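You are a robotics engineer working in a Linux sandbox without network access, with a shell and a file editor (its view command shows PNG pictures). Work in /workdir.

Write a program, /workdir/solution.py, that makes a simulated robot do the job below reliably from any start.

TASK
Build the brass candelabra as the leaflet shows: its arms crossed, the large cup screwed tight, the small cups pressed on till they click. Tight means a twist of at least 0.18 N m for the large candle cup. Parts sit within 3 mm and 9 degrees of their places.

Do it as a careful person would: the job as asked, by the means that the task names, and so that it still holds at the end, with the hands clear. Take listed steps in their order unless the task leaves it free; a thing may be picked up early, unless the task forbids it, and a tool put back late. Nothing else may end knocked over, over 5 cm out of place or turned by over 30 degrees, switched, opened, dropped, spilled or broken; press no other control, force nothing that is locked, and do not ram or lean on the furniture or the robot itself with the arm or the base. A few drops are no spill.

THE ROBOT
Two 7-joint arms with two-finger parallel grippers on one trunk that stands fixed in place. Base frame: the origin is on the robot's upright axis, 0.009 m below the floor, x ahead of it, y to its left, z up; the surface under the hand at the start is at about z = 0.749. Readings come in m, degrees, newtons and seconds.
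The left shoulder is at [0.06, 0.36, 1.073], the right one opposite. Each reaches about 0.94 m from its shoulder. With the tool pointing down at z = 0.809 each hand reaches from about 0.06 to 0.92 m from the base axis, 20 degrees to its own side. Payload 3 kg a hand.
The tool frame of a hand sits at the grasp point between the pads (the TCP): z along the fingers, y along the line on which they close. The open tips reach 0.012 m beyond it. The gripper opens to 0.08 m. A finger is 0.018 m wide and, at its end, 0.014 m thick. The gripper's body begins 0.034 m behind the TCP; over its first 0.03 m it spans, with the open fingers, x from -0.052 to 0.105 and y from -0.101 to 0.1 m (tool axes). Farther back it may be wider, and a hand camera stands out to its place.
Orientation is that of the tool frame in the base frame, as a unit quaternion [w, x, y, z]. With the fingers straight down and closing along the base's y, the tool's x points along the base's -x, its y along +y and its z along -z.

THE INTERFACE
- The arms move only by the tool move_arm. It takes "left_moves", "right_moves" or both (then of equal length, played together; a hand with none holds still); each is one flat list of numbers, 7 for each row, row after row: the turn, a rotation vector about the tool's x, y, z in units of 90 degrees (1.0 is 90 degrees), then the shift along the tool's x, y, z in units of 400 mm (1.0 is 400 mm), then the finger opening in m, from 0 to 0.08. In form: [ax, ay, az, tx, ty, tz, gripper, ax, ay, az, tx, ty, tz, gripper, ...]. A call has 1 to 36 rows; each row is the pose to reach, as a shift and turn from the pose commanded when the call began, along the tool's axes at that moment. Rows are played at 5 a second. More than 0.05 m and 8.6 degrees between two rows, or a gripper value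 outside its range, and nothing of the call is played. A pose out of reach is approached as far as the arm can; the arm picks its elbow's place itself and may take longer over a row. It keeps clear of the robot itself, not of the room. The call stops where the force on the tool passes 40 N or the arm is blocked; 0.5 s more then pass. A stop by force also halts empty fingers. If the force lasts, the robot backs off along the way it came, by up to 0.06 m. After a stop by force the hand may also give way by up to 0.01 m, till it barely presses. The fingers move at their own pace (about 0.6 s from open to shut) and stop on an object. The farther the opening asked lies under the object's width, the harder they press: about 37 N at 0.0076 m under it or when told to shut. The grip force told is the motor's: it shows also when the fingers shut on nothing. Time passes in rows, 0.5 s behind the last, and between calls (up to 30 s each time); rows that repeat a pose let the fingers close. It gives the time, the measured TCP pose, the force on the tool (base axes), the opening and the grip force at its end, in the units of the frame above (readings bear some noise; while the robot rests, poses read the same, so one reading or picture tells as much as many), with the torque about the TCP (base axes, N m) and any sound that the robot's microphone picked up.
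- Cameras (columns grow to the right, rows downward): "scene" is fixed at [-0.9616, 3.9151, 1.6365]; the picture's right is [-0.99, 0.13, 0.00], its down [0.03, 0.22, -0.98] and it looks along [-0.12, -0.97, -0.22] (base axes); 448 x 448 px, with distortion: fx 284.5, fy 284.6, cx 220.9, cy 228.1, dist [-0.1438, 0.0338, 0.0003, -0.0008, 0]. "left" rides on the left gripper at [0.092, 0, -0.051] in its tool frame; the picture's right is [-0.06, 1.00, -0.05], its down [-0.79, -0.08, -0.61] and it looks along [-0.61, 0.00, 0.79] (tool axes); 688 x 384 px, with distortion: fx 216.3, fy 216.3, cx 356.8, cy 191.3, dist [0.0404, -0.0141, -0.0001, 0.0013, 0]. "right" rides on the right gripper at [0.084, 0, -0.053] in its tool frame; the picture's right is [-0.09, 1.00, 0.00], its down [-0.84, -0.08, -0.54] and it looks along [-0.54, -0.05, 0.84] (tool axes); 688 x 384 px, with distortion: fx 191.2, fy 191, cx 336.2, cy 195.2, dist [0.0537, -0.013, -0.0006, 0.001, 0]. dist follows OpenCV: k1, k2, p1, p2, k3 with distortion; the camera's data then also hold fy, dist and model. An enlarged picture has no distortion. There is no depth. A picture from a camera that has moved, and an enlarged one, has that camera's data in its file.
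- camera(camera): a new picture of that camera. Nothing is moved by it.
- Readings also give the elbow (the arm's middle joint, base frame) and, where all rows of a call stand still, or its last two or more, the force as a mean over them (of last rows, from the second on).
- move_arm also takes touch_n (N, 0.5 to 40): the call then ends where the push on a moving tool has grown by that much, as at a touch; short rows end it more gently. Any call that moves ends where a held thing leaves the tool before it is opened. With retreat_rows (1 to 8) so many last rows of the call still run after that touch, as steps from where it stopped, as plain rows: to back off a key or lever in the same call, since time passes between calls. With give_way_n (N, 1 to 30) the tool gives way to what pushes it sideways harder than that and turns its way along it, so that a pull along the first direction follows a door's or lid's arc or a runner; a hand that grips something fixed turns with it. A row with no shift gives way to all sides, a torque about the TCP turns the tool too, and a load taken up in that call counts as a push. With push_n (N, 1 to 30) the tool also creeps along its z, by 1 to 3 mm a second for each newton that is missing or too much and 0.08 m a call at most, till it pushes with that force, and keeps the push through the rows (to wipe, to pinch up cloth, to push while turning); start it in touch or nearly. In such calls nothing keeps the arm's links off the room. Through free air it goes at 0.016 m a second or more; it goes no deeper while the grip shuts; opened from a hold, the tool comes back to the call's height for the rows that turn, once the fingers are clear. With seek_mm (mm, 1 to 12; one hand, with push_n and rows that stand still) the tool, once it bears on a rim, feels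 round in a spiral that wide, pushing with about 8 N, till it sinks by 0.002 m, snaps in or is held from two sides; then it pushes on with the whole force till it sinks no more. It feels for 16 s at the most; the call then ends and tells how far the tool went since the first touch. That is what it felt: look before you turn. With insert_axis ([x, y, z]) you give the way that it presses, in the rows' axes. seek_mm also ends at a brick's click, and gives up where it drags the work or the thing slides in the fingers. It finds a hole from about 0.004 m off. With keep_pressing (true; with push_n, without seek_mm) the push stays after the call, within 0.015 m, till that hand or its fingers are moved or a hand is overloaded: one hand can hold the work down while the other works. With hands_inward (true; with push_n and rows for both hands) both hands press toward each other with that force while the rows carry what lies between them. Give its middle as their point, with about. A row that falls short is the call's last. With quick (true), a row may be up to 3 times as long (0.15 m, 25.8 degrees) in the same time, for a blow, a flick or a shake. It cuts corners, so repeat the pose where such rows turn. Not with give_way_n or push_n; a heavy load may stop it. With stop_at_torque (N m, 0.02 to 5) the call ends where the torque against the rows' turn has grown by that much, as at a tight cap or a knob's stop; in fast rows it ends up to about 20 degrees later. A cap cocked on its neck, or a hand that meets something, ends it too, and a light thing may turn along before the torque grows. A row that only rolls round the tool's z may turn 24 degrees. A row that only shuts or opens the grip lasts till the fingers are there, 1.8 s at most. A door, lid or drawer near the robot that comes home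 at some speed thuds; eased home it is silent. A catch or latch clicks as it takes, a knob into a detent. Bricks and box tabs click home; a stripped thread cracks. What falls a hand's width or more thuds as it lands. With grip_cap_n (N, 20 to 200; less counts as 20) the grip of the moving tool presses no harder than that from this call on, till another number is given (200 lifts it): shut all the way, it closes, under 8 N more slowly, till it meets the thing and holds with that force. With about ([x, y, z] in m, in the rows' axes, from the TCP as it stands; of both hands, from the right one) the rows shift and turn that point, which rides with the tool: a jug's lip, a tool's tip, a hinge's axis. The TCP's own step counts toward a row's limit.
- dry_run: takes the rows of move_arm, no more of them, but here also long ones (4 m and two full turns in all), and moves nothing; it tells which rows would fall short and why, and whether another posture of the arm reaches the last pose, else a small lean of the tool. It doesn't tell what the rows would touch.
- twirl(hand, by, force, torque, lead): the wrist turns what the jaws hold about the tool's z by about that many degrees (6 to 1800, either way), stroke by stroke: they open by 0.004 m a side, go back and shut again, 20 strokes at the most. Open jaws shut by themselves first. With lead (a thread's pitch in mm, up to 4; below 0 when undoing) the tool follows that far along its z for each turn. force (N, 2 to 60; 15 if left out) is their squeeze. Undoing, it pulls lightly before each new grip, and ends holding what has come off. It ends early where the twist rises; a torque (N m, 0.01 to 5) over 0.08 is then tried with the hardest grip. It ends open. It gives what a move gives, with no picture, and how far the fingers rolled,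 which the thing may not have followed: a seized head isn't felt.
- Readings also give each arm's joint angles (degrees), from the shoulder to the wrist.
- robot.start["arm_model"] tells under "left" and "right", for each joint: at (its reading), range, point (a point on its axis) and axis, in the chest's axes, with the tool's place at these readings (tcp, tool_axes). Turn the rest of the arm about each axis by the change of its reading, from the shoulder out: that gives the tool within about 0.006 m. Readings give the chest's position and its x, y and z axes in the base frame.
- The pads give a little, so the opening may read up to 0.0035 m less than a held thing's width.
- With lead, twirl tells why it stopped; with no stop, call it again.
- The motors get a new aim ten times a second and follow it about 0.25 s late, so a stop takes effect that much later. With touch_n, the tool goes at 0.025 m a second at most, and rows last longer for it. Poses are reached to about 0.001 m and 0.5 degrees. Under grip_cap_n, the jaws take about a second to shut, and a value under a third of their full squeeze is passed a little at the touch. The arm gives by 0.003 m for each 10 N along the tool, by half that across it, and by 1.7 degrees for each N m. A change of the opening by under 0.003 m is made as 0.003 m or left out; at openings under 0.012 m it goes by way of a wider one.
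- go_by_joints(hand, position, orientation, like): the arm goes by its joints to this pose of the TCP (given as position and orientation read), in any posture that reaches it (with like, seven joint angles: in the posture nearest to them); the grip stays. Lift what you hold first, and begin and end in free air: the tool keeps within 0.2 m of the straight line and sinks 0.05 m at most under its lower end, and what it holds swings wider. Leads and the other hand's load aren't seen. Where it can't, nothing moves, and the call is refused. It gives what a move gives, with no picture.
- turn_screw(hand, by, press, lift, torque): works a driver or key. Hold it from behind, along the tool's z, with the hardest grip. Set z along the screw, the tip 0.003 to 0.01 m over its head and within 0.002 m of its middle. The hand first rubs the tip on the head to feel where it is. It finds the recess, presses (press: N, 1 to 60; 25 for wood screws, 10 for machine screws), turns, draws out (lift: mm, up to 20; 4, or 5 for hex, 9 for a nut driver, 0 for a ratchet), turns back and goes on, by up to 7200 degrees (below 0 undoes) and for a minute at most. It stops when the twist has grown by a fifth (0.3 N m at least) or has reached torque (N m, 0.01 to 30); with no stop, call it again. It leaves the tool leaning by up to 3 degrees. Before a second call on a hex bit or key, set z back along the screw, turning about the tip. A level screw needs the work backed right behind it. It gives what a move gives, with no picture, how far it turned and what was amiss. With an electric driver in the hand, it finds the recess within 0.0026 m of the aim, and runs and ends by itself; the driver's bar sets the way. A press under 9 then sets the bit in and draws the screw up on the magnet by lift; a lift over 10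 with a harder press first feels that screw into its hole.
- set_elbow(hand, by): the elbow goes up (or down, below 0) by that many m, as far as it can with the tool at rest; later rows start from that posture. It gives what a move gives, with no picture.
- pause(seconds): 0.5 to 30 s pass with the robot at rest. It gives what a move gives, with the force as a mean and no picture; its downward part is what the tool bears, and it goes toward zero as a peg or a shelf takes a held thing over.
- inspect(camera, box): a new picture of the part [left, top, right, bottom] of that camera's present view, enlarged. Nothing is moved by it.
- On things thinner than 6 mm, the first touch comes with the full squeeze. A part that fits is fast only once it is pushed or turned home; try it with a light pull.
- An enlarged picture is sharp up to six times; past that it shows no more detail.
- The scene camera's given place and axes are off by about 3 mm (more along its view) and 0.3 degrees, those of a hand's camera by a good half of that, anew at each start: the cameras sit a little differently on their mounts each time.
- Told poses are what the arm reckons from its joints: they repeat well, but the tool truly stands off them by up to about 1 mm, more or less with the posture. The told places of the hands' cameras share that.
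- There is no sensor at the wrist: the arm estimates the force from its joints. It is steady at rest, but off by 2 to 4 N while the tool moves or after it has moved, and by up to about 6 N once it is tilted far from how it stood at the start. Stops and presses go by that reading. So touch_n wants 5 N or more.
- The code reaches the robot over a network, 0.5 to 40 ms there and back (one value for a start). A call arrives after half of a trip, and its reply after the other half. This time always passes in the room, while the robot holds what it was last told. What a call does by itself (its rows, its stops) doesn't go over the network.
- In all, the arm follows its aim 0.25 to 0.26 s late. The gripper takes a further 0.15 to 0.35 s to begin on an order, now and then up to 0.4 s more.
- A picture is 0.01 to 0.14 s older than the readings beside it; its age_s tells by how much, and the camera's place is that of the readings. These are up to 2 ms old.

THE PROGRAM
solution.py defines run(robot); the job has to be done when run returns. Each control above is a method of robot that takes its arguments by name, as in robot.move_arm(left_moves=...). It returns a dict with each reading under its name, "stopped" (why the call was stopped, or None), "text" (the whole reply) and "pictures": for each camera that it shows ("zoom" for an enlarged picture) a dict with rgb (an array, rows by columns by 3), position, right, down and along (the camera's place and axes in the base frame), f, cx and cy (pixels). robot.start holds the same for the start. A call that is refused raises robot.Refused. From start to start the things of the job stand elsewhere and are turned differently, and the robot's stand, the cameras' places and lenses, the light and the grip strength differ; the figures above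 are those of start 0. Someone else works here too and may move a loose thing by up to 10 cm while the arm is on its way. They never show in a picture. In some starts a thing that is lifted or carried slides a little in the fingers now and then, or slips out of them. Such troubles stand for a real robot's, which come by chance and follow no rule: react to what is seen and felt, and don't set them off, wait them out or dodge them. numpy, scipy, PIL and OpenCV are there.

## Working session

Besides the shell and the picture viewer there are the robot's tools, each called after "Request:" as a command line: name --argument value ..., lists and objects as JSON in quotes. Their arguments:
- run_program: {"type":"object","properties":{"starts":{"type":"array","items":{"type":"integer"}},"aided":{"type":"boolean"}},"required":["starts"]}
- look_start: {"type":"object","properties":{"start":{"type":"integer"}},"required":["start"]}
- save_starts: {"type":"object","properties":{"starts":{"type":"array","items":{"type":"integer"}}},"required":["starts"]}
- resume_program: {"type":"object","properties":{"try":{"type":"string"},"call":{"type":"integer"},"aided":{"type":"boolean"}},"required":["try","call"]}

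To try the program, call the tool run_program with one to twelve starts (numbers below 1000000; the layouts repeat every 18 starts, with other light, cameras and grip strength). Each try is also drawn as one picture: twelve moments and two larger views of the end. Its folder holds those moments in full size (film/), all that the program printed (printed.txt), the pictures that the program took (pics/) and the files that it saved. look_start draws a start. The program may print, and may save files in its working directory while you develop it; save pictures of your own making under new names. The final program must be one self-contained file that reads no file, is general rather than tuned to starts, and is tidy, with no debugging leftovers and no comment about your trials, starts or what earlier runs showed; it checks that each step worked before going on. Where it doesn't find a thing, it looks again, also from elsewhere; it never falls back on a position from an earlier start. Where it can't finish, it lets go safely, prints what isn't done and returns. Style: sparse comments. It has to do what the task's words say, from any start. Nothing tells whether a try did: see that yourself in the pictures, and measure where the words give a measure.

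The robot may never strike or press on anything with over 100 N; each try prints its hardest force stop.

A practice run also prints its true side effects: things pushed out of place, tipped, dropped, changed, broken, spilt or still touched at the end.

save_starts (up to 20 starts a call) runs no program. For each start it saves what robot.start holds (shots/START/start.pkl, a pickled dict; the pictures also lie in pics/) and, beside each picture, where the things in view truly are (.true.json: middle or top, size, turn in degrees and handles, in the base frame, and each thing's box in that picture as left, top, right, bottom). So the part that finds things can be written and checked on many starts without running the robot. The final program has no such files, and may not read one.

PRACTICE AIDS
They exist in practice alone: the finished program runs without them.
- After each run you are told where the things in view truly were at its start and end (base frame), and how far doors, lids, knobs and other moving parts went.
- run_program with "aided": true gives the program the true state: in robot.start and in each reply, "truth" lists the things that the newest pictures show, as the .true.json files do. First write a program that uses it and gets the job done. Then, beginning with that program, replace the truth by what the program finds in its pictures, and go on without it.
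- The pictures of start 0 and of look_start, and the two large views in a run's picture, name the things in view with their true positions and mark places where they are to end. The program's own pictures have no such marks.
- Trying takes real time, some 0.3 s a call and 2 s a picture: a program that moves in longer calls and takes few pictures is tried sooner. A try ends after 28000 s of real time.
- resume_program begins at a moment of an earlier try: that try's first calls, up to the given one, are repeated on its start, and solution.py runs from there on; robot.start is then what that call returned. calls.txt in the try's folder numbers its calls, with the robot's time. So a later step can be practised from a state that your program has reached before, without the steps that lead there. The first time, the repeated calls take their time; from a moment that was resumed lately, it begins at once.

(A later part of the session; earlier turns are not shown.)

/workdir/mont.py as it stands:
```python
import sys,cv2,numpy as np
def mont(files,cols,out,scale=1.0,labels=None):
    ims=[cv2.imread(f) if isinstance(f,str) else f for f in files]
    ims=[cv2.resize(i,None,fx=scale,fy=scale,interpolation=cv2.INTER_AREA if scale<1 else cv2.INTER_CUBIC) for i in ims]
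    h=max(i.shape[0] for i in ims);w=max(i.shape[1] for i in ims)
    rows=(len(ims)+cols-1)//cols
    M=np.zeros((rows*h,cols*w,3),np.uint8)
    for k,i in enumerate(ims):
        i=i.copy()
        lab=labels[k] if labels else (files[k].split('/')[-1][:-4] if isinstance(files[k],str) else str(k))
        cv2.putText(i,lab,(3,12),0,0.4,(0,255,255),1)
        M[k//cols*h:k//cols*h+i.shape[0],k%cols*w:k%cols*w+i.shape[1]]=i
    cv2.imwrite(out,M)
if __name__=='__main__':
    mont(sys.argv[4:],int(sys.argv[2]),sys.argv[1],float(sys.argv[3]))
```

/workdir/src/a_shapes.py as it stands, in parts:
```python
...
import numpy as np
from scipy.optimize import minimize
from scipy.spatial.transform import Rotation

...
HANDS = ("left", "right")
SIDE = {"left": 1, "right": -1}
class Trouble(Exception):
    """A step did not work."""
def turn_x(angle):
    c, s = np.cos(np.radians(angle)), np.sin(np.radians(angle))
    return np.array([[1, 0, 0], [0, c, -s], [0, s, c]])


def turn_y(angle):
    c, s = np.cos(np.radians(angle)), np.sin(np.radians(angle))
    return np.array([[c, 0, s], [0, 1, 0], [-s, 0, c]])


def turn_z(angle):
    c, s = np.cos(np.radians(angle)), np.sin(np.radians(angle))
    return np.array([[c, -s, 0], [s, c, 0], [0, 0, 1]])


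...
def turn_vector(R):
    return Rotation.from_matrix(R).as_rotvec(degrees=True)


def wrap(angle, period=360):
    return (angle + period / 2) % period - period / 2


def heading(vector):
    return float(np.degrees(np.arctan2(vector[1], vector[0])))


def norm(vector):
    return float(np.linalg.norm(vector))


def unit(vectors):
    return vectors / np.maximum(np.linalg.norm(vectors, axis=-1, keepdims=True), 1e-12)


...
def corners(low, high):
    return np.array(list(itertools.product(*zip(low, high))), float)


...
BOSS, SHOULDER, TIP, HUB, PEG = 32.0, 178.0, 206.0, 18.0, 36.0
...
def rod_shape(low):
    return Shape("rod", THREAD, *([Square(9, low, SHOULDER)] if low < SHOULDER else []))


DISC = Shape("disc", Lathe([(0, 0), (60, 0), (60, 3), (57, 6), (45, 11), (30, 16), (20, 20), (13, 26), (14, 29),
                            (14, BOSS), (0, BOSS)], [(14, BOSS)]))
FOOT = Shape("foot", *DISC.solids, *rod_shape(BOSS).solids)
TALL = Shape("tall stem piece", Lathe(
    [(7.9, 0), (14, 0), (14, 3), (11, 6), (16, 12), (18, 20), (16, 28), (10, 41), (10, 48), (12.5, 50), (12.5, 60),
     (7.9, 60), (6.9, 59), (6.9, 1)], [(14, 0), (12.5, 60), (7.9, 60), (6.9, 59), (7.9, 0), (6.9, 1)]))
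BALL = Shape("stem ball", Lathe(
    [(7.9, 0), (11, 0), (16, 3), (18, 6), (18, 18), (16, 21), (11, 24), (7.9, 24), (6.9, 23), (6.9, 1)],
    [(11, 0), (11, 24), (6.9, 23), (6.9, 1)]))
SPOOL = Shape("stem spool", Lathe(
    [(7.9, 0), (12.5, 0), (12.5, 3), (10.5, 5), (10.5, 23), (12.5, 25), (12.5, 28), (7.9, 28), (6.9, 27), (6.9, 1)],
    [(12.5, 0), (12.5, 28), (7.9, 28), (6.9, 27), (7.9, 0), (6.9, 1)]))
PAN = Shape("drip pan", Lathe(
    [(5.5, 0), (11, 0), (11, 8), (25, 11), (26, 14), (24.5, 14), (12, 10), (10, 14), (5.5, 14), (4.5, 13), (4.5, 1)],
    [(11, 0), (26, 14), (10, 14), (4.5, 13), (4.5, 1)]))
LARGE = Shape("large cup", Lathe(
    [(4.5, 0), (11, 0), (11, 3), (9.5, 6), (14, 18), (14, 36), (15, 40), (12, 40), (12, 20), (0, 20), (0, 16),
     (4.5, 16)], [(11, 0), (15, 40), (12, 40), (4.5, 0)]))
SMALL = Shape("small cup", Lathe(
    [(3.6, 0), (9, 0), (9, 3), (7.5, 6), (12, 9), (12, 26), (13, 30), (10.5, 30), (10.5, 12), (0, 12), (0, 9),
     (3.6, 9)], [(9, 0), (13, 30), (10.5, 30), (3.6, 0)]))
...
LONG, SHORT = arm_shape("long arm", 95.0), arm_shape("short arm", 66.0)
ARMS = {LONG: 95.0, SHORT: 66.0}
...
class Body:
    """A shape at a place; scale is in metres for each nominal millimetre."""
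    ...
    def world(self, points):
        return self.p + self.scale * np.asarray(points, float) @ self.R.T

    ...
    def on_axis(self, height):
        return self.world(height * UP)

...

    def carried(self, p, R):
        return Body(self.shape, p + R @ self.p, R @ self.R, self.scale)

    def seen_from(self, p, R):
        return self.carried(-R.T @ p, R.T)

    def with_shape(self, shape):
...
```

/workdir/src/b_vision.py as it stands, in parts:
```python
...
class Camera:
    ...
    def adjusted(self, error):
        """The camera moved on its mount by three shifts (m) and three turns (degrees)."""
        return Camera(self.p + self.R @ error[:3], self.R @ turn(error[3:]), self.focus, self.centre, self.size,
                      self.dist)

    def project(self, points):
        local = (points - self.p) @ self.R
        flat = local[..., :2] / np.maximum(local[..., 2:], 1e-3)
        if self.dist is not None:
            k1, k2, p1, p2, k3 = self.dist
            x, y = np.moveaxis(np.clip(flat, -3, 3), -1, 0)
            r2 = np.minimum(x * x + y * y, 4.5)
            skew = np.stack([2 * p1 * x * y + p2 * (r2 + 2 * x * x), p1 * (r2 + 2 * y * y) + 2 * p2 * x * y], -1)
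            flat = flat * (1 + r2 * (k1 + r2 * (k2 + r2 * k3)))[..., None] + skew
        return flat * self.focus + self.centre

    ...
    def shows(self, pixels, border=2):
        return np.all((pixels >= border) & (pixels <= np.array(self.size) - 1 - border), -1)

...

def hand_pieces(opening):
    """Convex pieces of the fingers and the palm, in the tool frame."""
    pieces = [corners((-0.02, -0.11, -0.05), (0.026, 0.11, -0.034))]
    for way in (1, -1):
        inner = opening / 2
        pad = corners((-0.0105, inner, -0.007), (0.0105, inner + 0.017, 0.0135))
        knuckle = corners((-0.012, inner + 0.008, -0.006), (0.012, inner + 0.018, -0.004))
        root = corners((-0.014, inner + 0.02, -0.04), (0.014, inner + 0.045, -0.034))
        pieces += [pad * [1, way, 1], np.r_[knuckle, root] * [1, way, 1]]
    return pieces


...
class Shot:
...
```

```bash
cd /workdir && cat > src/c_arms.py <<'E'
# ---------------------------------------------------------------- arms

DOWN = np.diag([-1.0, 1.0, -1.0])
WIDE = 0.08
TRUNK_FRONT = 0.12


def attitude(yaw, tilt=0.0):
    """The tool pointing down, tilted so that its camera rises, then turned about the vertical."""
    return turn_z(yaw) @ turn_y(tilt) @ DOWN


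def hand_boxes(opening):
    """The gripper as boxes (low and high corner) in the tool frame; the last four are the fingers."""
    inner = opening / 2
    finger = [[(-0.009, inner, -0.012), (0.009, inner + 0.015, 0.012)],
              [(-0.011, inner + 0.008, -0.034), (0.011, inner + 0.03, -0.012)]]
    body = [[(-0.016, -0.101, -0.046), (0.016, 0.101, -0.034)], [(-0.03, -0.103, -0.105), (0.03, 0.103, -0.046)],
            [(-0.053, -0.04, -0.09), (-0.02, 0.04, -0.045)], [(0.06, -0.06, -0.06), (0.1, 0.06, -0.043)],
            [(0.02, -0.06, -0.11), (0.125, 0.06, -0.058)]]
    return np.sort(np.r_[body, finger, np.multiply(finger, [1, -1, 1])], axis=1)


class Linkage:
    def __init__(self, model, chest, chest_axes):
        self.points = chest + np.array(model["point"]) @ chest_axes
        self.axes = unit(np.array(model["axis"]) @ chest_axes)
        self.tcp = chest + np.array(model["tcp"]) @ chest_axes
        self.tool = (np.array(model["tool_axes"]) @ chest_axes).T
        self.zero, self.limits = np.array(model["at"]), np.array(model["range"]).T
        self.shoulder = self.points[0]

    def forward(self, joints):
        """For rows of joint angles: the joints' points and axes, and the tool's place and axes."""
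        R, shift, points, axes = np.tile(np.eye(3), (len(joints), 1, 1)), 0.0, [], []
        for point, axis, angle in zip(self.points, self.axes, np.radians(joints - self.zero).T[..., None, None]):
            points.append(R @ point + shift)
            axes.append(R @ axis)
            skew = np.cross(np.eye(3), axis)
            R = R @ (np.eye(3) + np.sin(angle) * skew + (1 - np.cos(angle)) * (skew @ skew))
            shift = points[-1] - R @ point
        return np.stack(points, 1), np.stack(axes, 1), R @ self.tcp + shift, R @ self.tool

    def inverse(self, poses):
        """Elbow-up joint angles for the poses, and how awkward each is (infinite if out of reach)."""
        goals, frames = (np.array(column) for column in zip(*poses))
        joints, used = np.tile([0.0, 20, 0, 110, 0, 50, 0], (len(goals), 1)), [0, 1, 3, 4, 5]
        joints[:, 0] = [heading(goal - self.shoulder) * self.axes[0, 2] for goal in goals]
        for _ in range(30):
            points, axes, p, R = self.forward(joints)
            error = np.c_[goals - p, 0.3 * (frames[..., 2] - R[..., 2])]
            J = np.concatenate([np.cross(axes, p[:, None] - points), 0.3 * np.cross(axes, R[:, None, :, 2])], -1)
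            J = J[:, used]
            change = np.linalg.solve(J @ J.transpose(0, 2, 1) + 2e-4 * np.eye(5), J @ error[..., None])[..., 0]
            joints[:, used] += np.degrees(change) / np.maximum(1, np.abs(change).max(1, keepdims=True) / 0.35)
            joints[:, 3] = np.maximum(joints[:, 3], 38)
        local = np.einsum("nij,ni->nj", R, frames[..., 0])
        roll = np.degrees(np.arctan2(local[:, 1], local[:, 0])) * np.sign(self.axes[6] @ self.tool[:, 2])
        middle = self.limits[:, 6].mean()
        joints[:, 6] = middle + wrap(roll - middle)
        room = np.minimum(joints - self.limits[0], self.limits[1] - joints).min(1)
        strain = (np.clip(1 - room / 25, 0, None) ** 2 + np.clip(1 - (joints[:, 3] - 38) / 25, 0, None) ** 2
                  + (joints[:, 4] / 90) ** 2 + 0.1 * ((joints[:, 6] - middle) / 160) ** 2)
        return joints, np.where((room > 6) & (np.linalg.norm(error, axis=1) < 0.001), strain, np.inf)

    def balls(self, points, axes, side):
        """Centres and radii of balls that cover the forearm and the wrist."""
        elbow, wrist, flange, inward = points[:, 3], points[:, 4], points[:, 6], -side * axes[:, 5]
        ahead = axes[:, 4] * np.sign(((wrist - elbow) * axes[:, 4]).sum(1, keepdims=True))
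        back = axes[:, 6] * np.sign(((wrist - flange) * axes[:, 6]).sum(1, keepdims=True))
        balls = [(flange + k * back, 0.055) for k in (0.02, 0.055, 0.09, 0.125, 0.15)]
        balls += [(wrist + k * inward, 0.062) for k in (-0.005, 0.04, 0.08)]
        balls += [(wrist - k * ahead + 0.06 * inward, 0.058) for k in (0.05, 0.1, 0.15)]
        balls += [(wrist - k * ahead, 0.07) for k in (0.17, 0.24, 0.31, 0.38)]
        return np.stack([centre for centre, _ in balls], 1), np.array([radius for _, radius in balls])


class Obstacles:
    def __init__(self, points, table_z, wall):
        self.points, self.table_z, self.wall = points, table_z, wall
        self.tree = cKDTree(points)

    def room(self, points):
        """The distance from the wall and from the robot's trunk."""
        return np.minimum(self.wall[3] - points @ self.wall[:3], points[..., 0] - TRUNK_FRONT)

    def distance(self, points):
        return self.tree.query(points, distance_upper_bound=0.12)[0]


class Link:
    """The robot and its latest readings."""

    def __init__(self, robot):
        self.robot, self.readings = robot, dict(robot.start)

    def call(self, control, **arguments):
        try:
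            reply = getattr(self.robot, control)(**arguments)
        except self.robot.Refused as refusal:
            raise Trouble(f"{control} was refused: {refusal}") from refusal
        self.readings.update(reply)
        return reply


class Hand:
    def __init__(self, name, link):
        self.name, self.link, self.side, start = name, link, SIDE[name], link.readings
        self.linkage = Linkage(start["arm_model"][name], np.array(start["chest position"]),
                               np.array(start["chest axes"]))
        self.grip, self.load, self.eye_error = WIDE, None, np.zeros(6)
        self.lens = camera_of(start["pictures"][name]).carried(-self.R.T @ self.p, self.R.T)

    def reading(self, name):
        return np.array(self.link.readings[f"{self.name}_{name}"], float)

    @property
    def p(self):
        return self.reading("position")

    @property
    def R(self):
        return Rotation.from_quat(np.roll(self.reading("orientation"), -1)).as_matrix()

    @property
    def opening(self):
        return float(self.reading("opening"))

    @property
    def joints(self):
        return self.reading("joint angles")

    def shot_of(self, picture):
        return Shot(picture["rgb"], camera_of(picture).adjusted(self.eye_error), (self.p, self.R), self.opening)

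    def photo(self):
        return self.shot_of(self.link.call("camera", camera=self.name)["pictures"][self.name])

    def zoom(self, points, margin):
        """An enlarged picture of the points, with that margin (m) around them."""
        camera = self.lens.carried(self.p, self.R)
        pixels, size = camera.project(points), np.array(camera.size)
        pixels = pixels[camera.shows(pixels, -20)]
        if not len(pixels):
            raise Trouble("the place to look at is out of view")
        border = margin * camera.focus[0] / max(0.05, (points.mean(0) - camera.p) @ camera.R[:, 2])
        half = size * np.clip(((np.ptp(pixels, axis=0) + 2 * border) / size).max(), 1 / 6, 0.99) / 2
        middle = np.clip((pixels.min(0) + pixels.max(0)) / 2, half, size - half)
        box = np.r_[middle - half, middle + half].tolist()
        return self.shot_of(self.link.call("inspect", camera=self.name, box=box)["pictures"]["zoom"])

    def play(self, rows, **options):
        moves = [float(number) for row in rows for number in (*row, self.grip)]
        return self.link.call("move_arm", **{f"{self.name}_moves": moves}, **options)

    def move(self, p, R=None, step=0.02, **options):
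        """A straight move in rows of at most that step."""
        spin, shift = turn_vector(self.R.T @ (self.R if R is None else R)), (p - self.p) @ self.R
        count = int(np.clip(np.ceil(max(norm(shift) / step, norm(spin) / 6)), 1, 36))
        return self.play([np.r_[spin / 90, shift / 0.4] * (k + 1) / count for k in range(count)], **options)

    def settle(self, p, R, within=0.0003):
        for _ in range(3):
            if norm(p - self.p) < within and norm(turn_vector(self.R.T @ R)) < 0.4:
                break
            self.move(p, R, 0.01)

    def set_grip(self, opening):
        self.grip = float(np.clip(opening, 0, WIDE))
        return self.play(np.zeros((2, 6)))

    def swing(self, p, R, joints):
        orientation = np.roll(Rotation.from_matrix(R).as_quat(), 1)
        return self.link.call("go_by_joints", hand=self.name, position=p.tolist(), orientation=orientation.tolist(),
                              like=joints.tolist())

    def skin(self):
        """Points on the gripper, the wrist and the forearm."""
        centres, radii = self.linkage.balls(*self.linkage.forward(self.joints[None])[:2], self.side)
        around = unit(np.r_[corners([-1] * 3, [1] * 3), np.eye(3), -np.eye(3)])
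        gripper = np.concatenate([corners(*box) for box in hand_boxes(self.opening)])
        return np.r_[(centres[0, :, None] + radii[:, None, None] * around).reshape(-1, 3), self.p + gripper @ self.R.T]

    def clearance(self, joints, obstacles, opening, load=None):
        """For rows of joint angles, the room (m) that is left beyond the safety margins."""
        points, axes, places, frames = self.linkage.forward(joints)
        centres, radii = self.linkage.balls(points, axes, self.side)
        gaps = np.min([obstacles.distance(centres), obstacles.room(centres), centres[..., 2] - obstacles.table_z], 0)
        gaps = (gaps - radii).min(1) - 0.008
        boxes = hand_boxes(opening)
        margins, outer = np.r_[np.full(len(boxes) - 4, 0.006), np.full(4, 0.002)], corners(*boxes[4])
        for i, (p, R) in enumerate(zip(places, frames)):
            near = (obstacles.points[obstacles.tree.query_ball_point(p - 0.04 * R[:, 2], 0.19)] - p) @ R
            outside = np.maximum(np.maximum(boxes[:, 0] - near[:, None], near[:, None] - boxes[:, 1]), 0)
            gaps[i] = (np.linalg.norm(outside, axis=-1) - margins).min(initial=gaps[i])
            gaps[i] = min(gaps[i], obstacles.room(p + outer @ R.T).min())
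            if load is not None:
                gaps[i] = min(gaps[i], obstacles.distance(load.carried(p, R).world(load.shape.skin[::2])).min() - 0.004)
        return gaps

    def route(self, p, R, obstacles):
        """The lowest way to the pose that keeps clear, as stops of (place, axes, joint angles)."""
        best, low = (-np.inf, None), min(p[2], self.p[2])
        for level in [low] + [z for z in obstacles.table_z + np.arange(0.09, 0.5, 0.04) if z > low + 0.01]:
            ends = [(np.r_[a[:2], level], A) for a, A in ((self.p, self.R), (p, R)) if level > a[2] + 0.005]
            poses = [self.within_reach(*end) for end in ends] + [(p, R)]
            stops, strain = self.linkage.inverse(poses)
            if np.isfinite(strain).all():
                legs = zip([self.joints, *stops], stops)
                way = np.concatenate([np.linspace(a, b, int(np.abs(b - a).max() / 2) + 2) for a, b in legs])
                gaps = self.clearance(way, obstacles, self.opening, self.load)
                gone = np.r_[0, np.abs(np.diff(way, axis=0)).max(1).cumsum()] * 0.0003
                spare = (gaps - np.minimum(0.02, np.minimum(gaps[0] + gone, gaps[-1] + gone[-1] - gone))).min()
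                if spare > best[0]:
                    best = spare, [(*pose, joints) for pose, joints in zip(poses, stops)], gaps
                if spare > -0.004:
                    break
        if best[1] is None or best[2].min() < min(0, best[2][0], best[2][-1]) - 0.001:
            raise Trouble("there is no clear way for the arm")
        return best[1]

    def within_reach(self, p, R):
        """The pose, moved toward or away from the shoulder as little as the arm needs."""
        outward = unit((p - self.linkage.shoulder) * [1, 1, 0])
        poses = [(p + k * outward, R) for k in (0, -0.02, 0.02, -0.05, 0.05, -0.1, 0.1, -0.15)]
        return poses[int(np.isfinite(self.linkage.inverse(poses)[1]).argmax())]

    def travel(self, p, R, obstacles):
        for stop in self.route(p, R, obstacles):
            stopped = self.swing(*stop)["stopped"]
            if stopped and (self.load or norm(self.p - stop[0]) > 0.01):
                raise Trouble(f"the {self.name} arm stopped: {stopped}")


E
python - <<'E'
import re
s=open('/workdir/src/b_vision.py').read()
s=s.replace('''    def project(self, points):
        local = (points - self.p) @ self.R
        flat''','''    def carried(self, p, R):
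        return Camera(p + R @ self.p, R @ self.R, self.focus, self.centre, self.size, self.dist)

    def project(self, points):
        local = (points - self.p) @ self.R
        flat''')
s=s.replace('''def hand_pieces(opening):''','''def camera_of(picture):
    axes = Rotation.from_matrix(np.array([picture["right"], picture["down"], picture["along"]]).T).as_matrix()
    return Camera(np.array(picture["position"], float), axes, (picture["f"], picture.get("fy", picture["f"])),
                  (picture["cx"], picture["cy"]), picture["rgb"].shape[1::-1],
                  np.array(picture["dist"], float) if "dist" in picture else None)


def hand_pieces(opening):''')
s=s.replace("corners((-0.02, -0.11, -0.05), (0.026, 0.11, -0.034))","corners((-0.016, -0.11, -0.08), (0.016, 0.11, -0.034))")
open('/workdir/src/b_vision.py','w').write(s)
s=open('/workdir/src/a_shapes.py').read()
s=s.replace("from scipy.optimize import minimize\n","from scipy.spatial import cKDTree\n")
open('/workdir/src/a_shapes.py','w').write(s)
E
cat > rec.py <<'E'

import pickle as _pk, time as _tm
class _Rec:
    def __init__(s,r):
        s.r=r; s.start=r.start; s.Refused=r.Refused; s.log=[('start',{},s.strip(r.start))]; s.tag=None
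    def strip(s,d):
        d=dict(d); d['pictures']={k:{a:b for a,b in v.items() if a!='rgb'} for k,v in d.get('pictures',{}).items()}; d['tag']=getattr(s,'tag',None); return d
    def __getattr__(s,n):
        def f(**kw):
            try: r=getattr(s.r,n)(**kw)
            except s.Refused as e: s.log.append((n,kw,{'refused':str(e)})); raise
            s.log.append((n,kw,s.strip(r))); return r
        return f
    def save(s): _pk.dump(s.log,open('log.pkl','wb'))
KIND={'foot':FOOT,'tall':TALL,'ball':BALL,'long':LONG,'spool':SPOOL,'short c':SHORT,'pan':PAN,'large':LARGE,'small':SMALL}
def body_of(t,S):
    ks=[k for k in KIND if k in t['name']]
    if not ks: return None
    sh=KIND[ks[0]]; R=turn_z(t['yaw'])@turn_x(t['tilt'])
    return Body(sh,np.array(t['centre'])-R[:,2]*sh.height/2*S,R,S)
E
cat > exp7.py <<'E'
def run(robot):
  robot=_Rec(robot)
  try:
    link=Link(robot); H=[Hand(h,link) for h in HANDS]; T={}
    def note():
        for t in link.readings['truth']: T[t['name'],round(t['centre'][0]/0.02) if 'small' in t['name'] else 0,round(t['centre'][1]/0.02) if 'small' in t['name'] else 0]=t
    note()
    park=lambda h:(np.array([0.36,h.side*0.56,1.15]),attitude(h.side*30))
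    def sw(h,p,R): h.swing(np.array(p),R,h.linkage.inverse([(np.array(p),R)])[0][0])
    for h in H: h.move(np.r_[h.p[:2],1.13],step=0.04); sw(h,*park(h))
    for h in H:
        for y in (0.38,0.1):
            sw(h,[0.58,h.side*y,1.2],attitude(0,25)); robot.tag='over'; h.photo(); note()
        sw(h,*park(h))
    ft=[t for t in T.values() if 'foot' in t['name']][0]; z0=ft['foot_top_z'][0]; S=(ft['foot_top_z'][1]-z0)/206
    B=[b for b in (body_of(t,S) for t in T.values()) if b]; foot=[b for b in B if b.shape is FOOT][0]
    L=[t for t in T.values() if 'leaflet' in t['name']][0]
    lp=np.array([[a*0.1,y,a*0.135] for a in np.linspace(-1,1,25) for y in np.linspace(-.23,.23,35)])@turn_z(L['yaw']+90).T+L['centre']
    def obs(h): return Obstacles(np.concatenate([b.world(b.shape.skin) for b in B]+[lp]+[o.skin() for o in H if o is not h]),z0,np.array([1,0,0,1.05]))
    def visit(h,p,R):
        q,c=h.linkage.inverse([(p,R)])
        if not np.isfinite(c[0]) or h.clearance(q,obs(h),0.08)[0]<0: return False
        t=_tm.time()
        try: h.travel(p,R,obs(h))
        except Trouble as e: print(e); return False
        robot.log[-1][2]['q']=q[0]; return True
    for h in H:
        az=heading(foot.p-h.linkage.shoulder)
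        for yaw,t in ((-150,0),(-30,0),(90,0),(0,-25),(0,30)):
            R=attitude(az+h.side*yaw,t)
            if visit(h,foot.on_axis(TIP)-0.045*R[:,2],R):
                robot.tag='tip'; h.zoom(foot.world(rod_shape(165).hull),0.006); robot.tag='disc'; h.zoom(foot.world(DISC.hull),0.01)
        for b in B:
            if b is foot or (b.p[1]>foot.p[1])!=(h.side>0): continue
            az=heading(b.p-h.linkage.shoulder)
            if b.shape is SMALL and sum(1 for l in robot.log if l[2].get('tag')==b.shape.name and l[0]=='inspect')>5: continue
            for yaw,t in ((-150,0),(-30,0),(90,0),(90,40),(-170,45)):
                R=attitude(az+h.side*yaw,t)
                if visit(h,b.centre-(0.035+b.shape.height*S/2+0.05*(b.shape in ARMS))*R[:,2],R):
                    robot.tag=b.shape.name; h.zoom(b.world(b.shape.hull),0.006); robot.log[-1][2]['P']=b.centre
        h.travel(*park(h),obs(h))
    l,r=H
    sw(l,[0.5,0.12,1.2],attitude(0)); sw(r,[0.5,-0.15,1.1],attitude(90,60)@turn_z(0))
    sw(r,[0.5,-0.2,1.13],attitude(90,-50))
    for yaw in (90,0,-90):
        sw(l,[0.5,0.12,1.15],attitude(yaw)); robot.tag='hand'; r.zoom(l.p+np.array([[0,0,0.25],[0,0,0.0]]),0.03)
    sw(l,[0.5,0.12,1.2],attitude(90,50)); r.zoom(l.p+np.array([[0,0,0.15],[0,0,-0.05]]),0.03)
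  finally: robot.save()
E
cat src/[a-c]_*.py rec.py exp7.py > solution.py; cat > t3.py <<'E'
from dv import *
class R_: 
    start=pickle.load(open('shots/0/start.pkl','rb'))
link=Link(R_); H=[Hand(h,link) for h in HANDS]
for h in H:
    print(h.linkage.forward(h.joints[None])[2],h.p)
    poses=[(np.array(p),attitude(y,t)) for p in ([0.6,0.1,0.77],[0.33,0.3*h.side,0.77],[0.88,0,0.8]) for y,t in ((0,0),(90,40),(180,60),(0,-30))]
    t=time.time(); q,c=h.linkage.inverse(poses); print(time.time()-t); print(np.c_[q,c].round(1))
E
python t3.py
```

```text
[[0.615  0.2777 1.068 ]] [0.6151 0.2775 1.0683]
0.00876927375793457
[[  25.7   37.     0.   114.6   -0.    28.4   25.7    0. ]
 [  20.1   37.9    0.   114.5   75.3   38.6   44.1    0.7]
 [  30.4   36.7    0.   122.6 -140.    43.   -15.2    2.4]
 [  21.1   37.3    0.   115.8  -97.9   10.4  116.4    inf]
 [  12.5   11.2    0.   174.2    0.    -5.3   12.5    inf]
 [  -1.3   13.     0.   163.    84.    40.3    6.2    1.2]
 [  26.6   72.6    0.   162.9   24.5 -110.8 -156.8    inf]
 [  22.3   39.8    0.   177.2   12.   -65.6   14.5    inf]
 [  23.7   61.7    0.    84.6    0.1  350.    38.2    inf]
 [  16.1   94.4    0.    38.    43.8   72.7   77.2    inf]
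 [  22.9   83.9    0.    38.   -82.2   19.9  -85.4    inf]
 [  25.1   75.7    0.    42.7  -21.2   36.5   40.3    inf]]
[[ 0.5564 -0.3224  1.0102]] [ 0.5567 -0.3221  1.0106]
0.009075403213500977
[[  40.4   52.     0.    85.2   -0.    42.8   40.4    0. ]
 [  48.5   81.8    0.    38.   -26.8  101.2  -34.2    inf]
 [  45.9   49.5    0.    98.  -111.1   41.8  -35.4    1.5]
 [  40.    48.5    0.    96.6  -60.6   21.7   94.8    0.5]
 [  12.5   11.1    0.   174.2    0.    -5.3   12.5    inf]
 [  26.2   15.     0.   158.6  -57.5   43.2   -8.5    0.6]
 [  26.6   72.6    0.   163.    24.5 -110.8 -156.7    inf]
 [  22.3   39.8    0.   177.2   12.   -65.6   14.5    inf]
 [  23.7   61.7    0.    84.2    0.2  350.7   37.9    inf]
 [  35.5  103.9    0.    38.   -53.7  111.6  -36.9    inf]
 [  22.9   83.8    0.    38.   -82.4   19.9  -85.3    inf]
 [  25.    75.7    0.    42.8  -21.3   36.5   40.3    inf]]
```

Request:
run_program --starts '[0,12,3,6]' --aided true

```text
start 0: the program crashed; ended at 195 s after 128 calls; force stops 0; side effects: none; picture: runs/010_start0/film.png
truly, at the start (base frame, m): tall stem piece middle [0.795, 0.15, 0.781], turned -1.0 degrees; copper-banded stem ball middle [0.494, -0.164, 0.762], turned 162.0 degrees; long candelabra arm middle [0.736, -0.415, 0.768], turned 101.0 degrees; short stem spool middle [0.548, -0.29, 0.764], turned -101.0 degrees; short candelabra arm middle [0.746, 0.342, 0.768], turned -109.0 degrees; drip pan middle [0.55, 0.057, 0.757], turned -128.0 degrees; large candle cup middle [0.63, -0.119, 0.765], turned -10.0 degrees; small candle cup middle [0.484, 0.09, 0.762], turned -128.0 degrees; small candle cup middle [0.715, -0.226, 0.762], turned 44.0 degrees; small candle cup middle [0.505,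 -0.025, 0.762], turned -104.0 degrees; small candle cup middle [0.807, 0.093, 0.762], turned 118.0 degrees; candelabra foot middle [0.66, -0.011, 0.857], turned -87.0 degrees; candelabra leaflet middle [0.953, -0.398, 0.878], turned -108.0 degrees
truly, at the end (base frame, m): tall stem piece middle [0.795, 0.15, 0.781], turned -1.0 degrees; copper-banded stem ball middle [0.494, -0.164, 0.762], turned 162.0 degrees; long candelabra arm middle [0.736, -0.415, 0.768], turned 101.0 degrees; short stem spool middle [0.548, -0.29, 0.764], turned -101.0 degrees; short candelabra arm middle [0.746, 0.342, 0.768], turned -109.0 degrees; drip pan middle [0.55, 0.057, 0.757], turned -128.0 degrees; large candle cup middle [0.63, -0.119, 0.765], turned -10.0 degrees; small candle cup middle [0.484, 0.09, 0.762], turned -128.0 degrees; small candle cup middle [0.715, -0.226, 0.762], turned 44.0 degrees; small candle cup middle [0.505, -0.025, 0.762], turned -104.0 degrees; small candle cup middle [0.807, 0.093, 0.762], turned 118.0 degrees
Traceback (most recent call last):
  File "solution.py", line 594, in call
    reply = getattr(self.robot, control)(**arguments)
  File "solution.py", line 739, in f
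    try: r=getattr(s.r,n)(**kw)
           ~~~~~~~~~~~~~~^^^^^^
Refused: it found no way there; nothing moved

The above exception was the direct cause of the following exception:

Traceback (most recent call last):
  File "solution.py", line 792, in run
    sw(l,[0.5,0.12,1.2],attitude(0)); sw(r,[0.5,-0.15,1.1],attitude(90,60)@turn_z(0))
                                      ~~^^^^^^^^^^^^^^^^^^^^^^^^^^^^^^^^^^^^^^^^^^^^^
  File "solution.py", line 758, in sw
    def sw(h,p,R): h.swing(np.array(p),R,h.linkage.inverse([(np.array(p),R)])[0][0])
                   ~~~~~~~^^^^^^^^^^^^^^^^^^^^^^^^^^^^^^^^^^^^^^^^^^^^^^^^^^^^^^^^^^
  File "solution.py", line 669, in swing
    return self.link.call("go_by_joints", hand=self.name, position=p.tolist(), orientation=orientation.tolist(),
           ~~~~~~~~~~~~~~^^^^^^^^^^^^^^^^^^^^^^^^^^^^^^^^^^^^^^^^^^^^^^^^^^^^^^^^^^^^^^^^^^^^^^^^^^^^^^^^^^^^^^^
  File "solution.py", line 596, in call
    raise Trouble(f"{control} was refused: {refusal}") from refusal
<run_path>.Trouble: go_by_joints was refused: it found no way there; nothing moved

During handling of the above exception, another exception occurred:

Traceback (most recent call last):
  File "solution.py", line 797, in run
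    finally: robot.save()
             ~~~~~~~~~~^^
  File "solution.py", line 743, in save
    def save(s): _pk.dump(s.log,open('log.pkl','wb'))
                 ~~~~~~~~^^^^^^^^^^^^^^^^^^^^^^^^^^^^
AttributeError: Can't get local object '_Rec.__getattr__.<locals>.f'

start 12: the program crashed; ended at 180 s after 117 calls; force stops 0; side effects: none; picture: runs/010_start12/film.png
truly, at the start (base frame, m): tall stem piece middle [0.547, 0.229, 0.769], turned 69.0 degrees; copper-banded stem ball middle [0.342, 0.316, 0.751], turned -146.0 degrees; long candelabra arm middle [0.41, 0.484, 0.757], turned -177.0 degrees; short stem spool middle [0.44, -0.233, 0.753], turned 101.0 degrees; short candelabra arm middle [0.39, -0.058, 0.757], turned -145.0 degrees; drip pan middle [0.493, 0.308, 0.746], turned 61.0 degrees; large candle cup middle [0.338, 0.016, 0.753], turned -40.0 degrees; small candle cup middle [0.354, 0.371, 0.754], turned -107.0 degrees; small candle cup middle [0.634, 0.381, 0.754], turned 131.0 degrees; small candle cup middle [0.371, -0.137, 0.754], turned 42.0 degrees; small candle cup middle [0.55, -0.217, 0.754], turned -67.0 degrees; candelabra leaflet middle [0.745, -0.129, 0.871], turned -83.0 degrees; candelabra foot middle [0.472, 0.098, 0.843], turned -130.0 degrees
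truly, at the end (base frame, m): tall stem piece middle [0.547, 0.229, 0.769], turned 69.0 degrees; copper-banded stem ball middle [0.342, 0.316, 0.751], turned -146.0 degrees; long candelabra arm middle [0.41, 0.484, 0.757], turned -177.0 degrees; short stem spool middle [0.44, -0.233, 0.753], turned 101.0 degrees; short candelabra arm middle [0.39, -0.058, 0.757], turned -145.0 degrees; drip pan middle [0.493, 0.308, 0.746], turned 61.0 degrees; large candle cup middle [0.338, 0.016, 0.753], turned -40.0 degrees; small candle cup middle [0.354, 0.371, 0.754], turned -107.0 degrees; small candle cup middle [0.634, 0.381, 0.754], turned 131.0 degrees; small candle cup middle [0.371, -0.137, 0.754], turned 42.0 degrees; small candle cup middle [0.55, -0.217, 0.754], turned -67.0 degrees; candelabra foot middle [0.472, 0.098, 0.843], turned -130.0 degrees
Traceback (most recent call last):
  File "solution.py", line 594, in call
    reply = getattr(self.robot, control)(**arguments)
  File "solution.py", line 739, in f
    try: r=getattr(s.r,n)(**kw)
           ~~~~~~~~~~~~~~^^^^^^
Refused: it found no way there; nothing moved

The above exception was the direct cause of the following exception:

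Traceback (most recent call last):
  File "solution.py", line 792, in run
    sw(l,[0.5,0.12,1.2],attitude(0)); sw(r,[0.5,-0.15,1.1],attitude(90,60)@turn_z(0))
                                      ~~^^^^^^^^^^^^^^^^^^^^^^^^^^^^^^^^^^^^^^^^^^^^^
  File "solution.py", line 758, in sw
    def sw(h,p,R): h.swing(np.array(p),R,h.linkage.inverse([(np.array(p),R)])[0][0])
                   ~~~~~~~^^^^^^^^^^^^^^^^^^^^^^^^^^^^^^^^^^^^^^^^^^^^^^^^^^^^^^^^^^
  File "solution.py", line 669, in swing
    return self.link.call("go_by_joints", hand=self.name, position=p.tolist(), orientation=orientation.tolist(),
           ~~~~~~~~~~~~~~^^^^^^^^^^^^^^^^^^^^^^^^^^^^^^^^^^^^^^^^^^^^^^^^^^^^^^^^^^^^^^^^^^^^^^^^^^^^^^^^^^^^^^^
  File "solution.py", line 596, in call
    raise Trouble(f"{control} was refused: {refusal}") from refusal
<run_path>.Trouble: go_by_joints was refused: it found no way there; nothing moved

During handling of the above exception, another exception occurred:

Traceback (most recent call last):
  File "solution.py", line 797, in run
    finally: robot.save()
             ~~~~~~~~~~^^
  File "solution.py", line 743, in save
    def save(s): _pk.dump(s.log,open('log.pkl','wb'))
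                 ~~~~~~~~^^^^^^^^^^^^^^^^^^^^^^^^^^^^
AttributeError: Can't get local object '_Rec.__getattr__.<locals>.f'

start 3: the program crashed; ended at 20 s after 14 calls; force stops 0; side effects: none; picture: runs/010_start3/film.png
truly, at the start (base frame, m): tall stem piece middle [0.577, 0.439, 0.779], turned -152.0 degrees; copper-banded stem ball middle [0.601, -0.056, 0.761], turned 121.0 degrees; long candelabra arm middle [0.656, 0.362, 0.767], turned -165.0 degrees; short stem spool middle [0.594, 0.071, 0.763], turned 130.0 degrees; short candelabra arm middle [0.648, -0.193, 0.767], turned 92.0 degrees; drip pan middle [0.807, 0.275, 0.756], turned -96.0 degrees; large candle cup middle [0.525, 0.109, 0.764], turned -82.0 degrees; small candle cup middle [0.647, 0.525, 0.764], turned -107.0 degrees; small candle cup middle [0.71, 0.304, 0.764], turned -64.0 degrees; small candle cup middle [0.57, -0.108, 0.764], turned 76.0 degrees; small candle cup middle [0.724, -0.142, 0.764], turned 143.0 degrees
truly, at the end (base frame, m): tall stem piece middle [0.577, 0.439, 0.779], turned -152.0 degrees; copper-banded stem ball middle [0.601, -0.056, 0.761], turned 121.0 degrees; long candelabra arm middle [0.656, 0.362, 0.767], turned -165.0 degrees; short stem spool middle [0.594, 0.071, 0.763], turned 130.0 degrees; short candelabra arm middle [0.648, -0.193, 0.767], turned 92.0 degrees; drip pan middle [0.807, 0.275, 0.756], turned -96.0 degrees; large candle cup middle [0.525, 0.109, 0.764], turned -82.0 degrees; small candle cup middle [0.647, 0.525, 0.764], turned -107.0 degrees; small candle cup middle [0.71, 0.304, 0.764], turned -64.0 degrees; small candle cup middle [0.57, -0.108, 0.764], turned 76.0 degrees; small candle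 cup middle [0.724, -0.142, 0.764], turned 143.0 degrees
Traceback (most recent call last):
  File "solution.py", line 764, in run
    ft=[t for t in T.values() if 'foot' in t['name']][0]; z0=ft['foot_top_z'][0]; S=(ft['foot_top_z'][1]-z0)/206
       ~~~~~~~~~~~~~~~~~~~~~~~~~~~~~~~~~~~~~~~~~~~~~~^^^
IndexError: list index out of range

During handling of the above exception, another exception occurred:

Traceback (most recent call last):
  File "solution.py", line 797, in run
    finally: robot.save()
             ~~~~~~~~~~^^
  File "solution.py", line 743, in save
    def save(s): _pk.dump(s.log,open('log.pkl','wb'))
                 ~~~~~~~~^^^^^^^^^^^^^^^^^^^^^^^^^^^^
AttributeError: Can't get local object '_Rec.__getattr__.<locals>.f'

start 6: the program crashed; ended at 195 s after 129 calls; force stops 0; side effects: none; picture: runs/010_start6/film.png
truly, at the start (base frame, m): tall stem piece middle [0.878, 0.005, 0.76], turned 42.0 degrees; copper-banded stem ball middle [0.659, -0.165, 0.742], turned 45.0 degrees; long candelabra arm middle [0.678, -0.28, 0.748], turned -113.0 degrees; short stem spool middle [0.478, -0.273, 0.744], turned 128.0 degrees; short candelabra arm middle [0.774, 0.367, 0.748], turned 27.0 degrees; drip pan middle [0.852, 0.14, 0.738], turned 173.0 degrees; large candle cup middle [0.718, 0.209, 0.745], turned -84.0 degrees; small candle cup middle [0.556, 0.168, 0.745], turned 105.0 degrees; small candle cup middle [0.592, 0.216, 0.745], turned -84.0 degrees; small candle cup middle [0.489, -0.119, 0.745], turned -95.0 degrees; small candle cup middle [0.536, -0.135, 0.745], turned -147.0 degrees; candelabra leaflet middle [0.866, -0.267, 0.86], turned -83.0 degrees; candelabra foot middle [0.635, 0.067, 0.83], turned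 -99.0 degrees
truly, at the end (base frame, m): tall stem piece middle [0.878, 0.005, 0.76], turned 42.0 degrees; copper-banded stem ball middle [0.659, -0.165, 0.742], turned 45.0 degrees; long candelabra arm middle [0.678, -0.28, 0.748], turned -113.0 degrees; short stem spool middle [0.478, -0.273, 0.744], turned 128.0 degrees; short candelabra arm middle [0.774, 0.367, 0.748], turned 27.0 degrees; drip pan middle [0.852, 0.14, 0.738], turned 173.0 degrees; large candle cup middle [0.718, 0.209, 0.745], turned -84.0 degrees; small candle cup middle [0.556, 0.168, 0.745], turned 105.0 degrees; small candle cup middle [0.592, 0.216, 0.745], turned -84.0 degrees; small candle cup middle [0.489, -0.119, 0.745], turned -95.0 degrees; small candle cup middle [0.536, -0.135, 0.745], turned -147.0 degrees
Traceback (most recent call last):
  File "solution.py", line 594, in call
    reply = getattr(self.robot, control)(**arguments)
  File "solution.py", line 739, in f
    try: r=getattr(s.r,n)(**kw)
           ~~~~~~~~~~~~~~^^^^^^
Refused: it found no way there; nothing moved

The above exception was the direct cause of the following exception:

Traceback (most recent call last):
  File "solution.py", line 792, in run
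    sw(l,[0.5,0.12,1.2],attitude(0)); sw(r,[0.5,-0.15,1.1],attitude(90,60)@turn_z(0))
                                      ~~^^^^^^^^^^^^^^^^^^^^^^^^^^^^^^^^^^^^^^^^^^^^^
  File "solution.py", line 758, in sw
    def sw(h,p,R): h.swing(np.array(p),R,h.linkage.inverse([(np.array(p),R)])[0][0])
                   ~~~~~~~^^^^^^^^^^^^^^^^^^^^^^^^^^^^^^^^^^^^^^^^^^^^^^^^^^^^^^^^^^
  File "solution.py", line 669, in swing
    return self.link.call("go_by_joints", hand=self.name, position=p.tolist(), orientation=orientation.tolist(),
           ~~~~~~~~~~~~~~^^^^^^^^^^^^^^^^^^^^^^^^^^^^^^^^^^^^^^^^^^^^^^^^^^^^^^^^^^^^^^^^^^^^^^^^^^^^^^^^^^^^^^^
  File "solution.py", line 596, in call
    raise Trouble(f"{control} was refused: {refusal}") from refusal
<run_path>.Trouble: go_by_joints was refused: it found no way there; nothing moved

During handling of the above exception, another exception occurred:

Traceback (most recent call last):
  File "solution.py", line 797, in run
    finally: robot.save()
             ~~~~~~~~~~^^
  File "solution.py", line 743, in save
    def save(s): _pk.dump(s.log,open('log.pkl','wb'))
                 ~~~~~~~~^^^^^^^^^^^^^^^^^^^^^^^^^^^^
AttributeError: Can't get local object '_Rec.__getattr__.<locals>.f'
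```

```bash
cd /workdir && sed -i "s/s.r=r; s.start=r.start;/s.tag=None; s.r=r; s.start=r.start;/" rec.py && cat >> dv.py <<'E'
KIND={'foot':FOOT,'tall':TALL,'ball':BALL,'long':LONG,'spool':SPOOL,'short c':SHORT,'pan':PAN,'large':LARGE,'small':SMALL}
def truth_of(k):
    T={}
    for f in glob.glob(f'/workdir/shots/{k}/pics/*.true.json'):
        j=json.load(open(f))
        for t in (j if isinstance(j,list) else j.get('things',j.get('truth'))): T[t['name'],tuple(t['centre'])]=t
    return list(T.values())
def body_of(t,S):
    ks=[k for k in KIND if k in t['name']]
    if not ks: return None
    sh=KIND[ks[0]]; R=turn_z(t['yaw'])@turn_x(t['tilt'])
    return Body(sh,np.array(t['centre'])-R[:,2]*sh.height/2*S,R,S)
def hands_of(k):
    class R_: start=pickle.load(open(f'/workdir/shots/{k}/start.pkl','rb'))
    link=Link(R_); return [Hand(h,link) for h in HANDS]
E
python - <<'E'
from dv import *
for k in range(18):
    T=truth_of(k); print(k,len(T),[n for n in KIND if not any(n in t['name'] for t in T)],end='; ')
print(); print([t for t in truth_of(0) if 'foot' in t['name'] or 'arm' in t['name']])
E
ls runs/010_start0/pics/*.png | xargs -n1 basename | tr '\n' ' '; head -50 runs/010_start0/calls.txt | tr '\n' ';'; cat runs/010_start0/pics/0[23]*zoom.json | tr -d ' \n' | cut -c1-300
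```

```text
0 13 []; 1 11 ['spool', 'pan']; 2 13 []; 3 11 ['foot']; 4 12 []; 5 12 []; 6 13 []; 7 13 []; 8 13 []; 9 12 []; 10 13 []; 11 13 []; 12 13 []; 13 13 []; 14 13 []; 15 13 []; 16 12 ['large']; 17 11 ['spool']; 
[{'name': 'long candelabra arm', 'centre': [0.736, -0.415, 0.768], 'size': [0.241, 0.042, 0.039], 'yaw': 101.0, 'tilt': 0, 'foot_top_z': [0.749, 0.787], 'box': [-45, 177, 34, 220]}, {'name': 'short candelabra arm', 'centre': [0.746, 0.342, 0.768], 'size': [0.18, 0.042, 0.039], 'yaw': -109.0, 'tilt': 0, 'foot_top_z': [0.748, 0.787], 'box': [343, 152, 435, 187]}, {'name': 'candelabra foot', 'centre': [0.66, -0.011, 0.857], 'size': [0.126, 0.126, 0.216], 'yaw': -87.0, 'tilt': 0, 'foot_top_z': [0.749, 0.965], 'box': [45, 96, 224, 232]}]
000_left.png 000_right.png 000_scene.png 007_left.png 009_left.png 013_right.png 015_right.png 019_zoom.png 020_zoom.png 023_zoom.png 024_zoom.png 026_zoom.png 027_zoom.png 030_zoom.png 031_zoom.png 035_zoom.png 037_zoom.png 040_zoom.png 042_zoom.png 045_zoom.png 047_zoom.png 050_zoom.png 052_zoom.png 055_zoom.png 058_zoom.png 060_zoom.png 065_zoom.png 070_zoom.png 075_zoom.png 077_zoom.png 080_zoom.png 084_zoom.png 089_zoom.png 094_zoom.png 098_zoom.png 099_zoom.png 101_zoom.png 102_zoom.png 105_zoom.png 106_zoom.png 108_zoom.png 109_zoom.png 112_zoom.png 114_zoom.png 116_zoom.png 121_zoom.png 125_zoom.png 127_zoom.png 129_zoom.png 132_zoom.png 134_zoom.png 137_zoom.png 139_zoom.png 141_zoom.png 144_zoom.png 148_zoom.png 150_zoom.png 1 0.9 s move_arm;2 2.9 s go_by_joints;3 4.0 s move_arm;4 5.9 s go_by_joints;5 8.3 s go_by_joints;6 8.3 s camera;7 9.9 s go_by_joints;8 9.9 s camera;9 12.7 s go_by_joints;10 15.1 s go_by_joints;11 15.1 s camera;12 17.3 s go_by_joints;13 17.3 s camera;14 20.9 s go_by_joints;15 25.1 s go_by_joints;16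 25.1 s inspect;17 25.1 s inspect;18 28.7 s go_by_joints;19 28.7 s inspect;20 28.7 s inspect;21 32.3 s go_by_joints;22 32.3 s inspect;23 32.4 s inspect;24 35.2 s go_by_joints;25 35.2 s inspect;26 35.3 s inspect;27 39.6 s go_by_joints;28 40.9 s go_by_joints;29 40.9 s inspect;30 44.5 s go_by_joints;31 44.5 s inspect;32 48.1 s go_by_joints;33 48.1 s inspect;34 49.8 s go_by_joints;35 49.8 s inspect;36 54.4 s go_by_joints;37 54.4 s inspect;38 58.0 s go_by_joints;39 58.0 s inspect;40 61.6 s go_by_joints;41 61.6 s inspect;42 65.2 s go_by_joints;43 65.2 s inspect;44 66.9 s go_by_joints;45 66.9 s inspect;46 72.1 s go_by_joints;47 72.1 s inspect;48 76.3 s go_by_joints;49 76.3 s inspect;50 77.9 s go_by_joints;{"position":[0.7511,-0.0138,1.0616],"right":[-0.0964,-0.994,0.0513],"down":[-0.7854,0.1076,0.6095],"along":[-0.6114,0.0184,-0.7912],"f":759.7,"cx":371.9,"cy":502.8,"age_s":0.031}{"position":[0.6158,0.0693,1.0621],"right":[0.9075,0.4171,0.0484],"down":[0.3037,-0.7315,0.6106],"along":[0.2901,-0.5394,-
```

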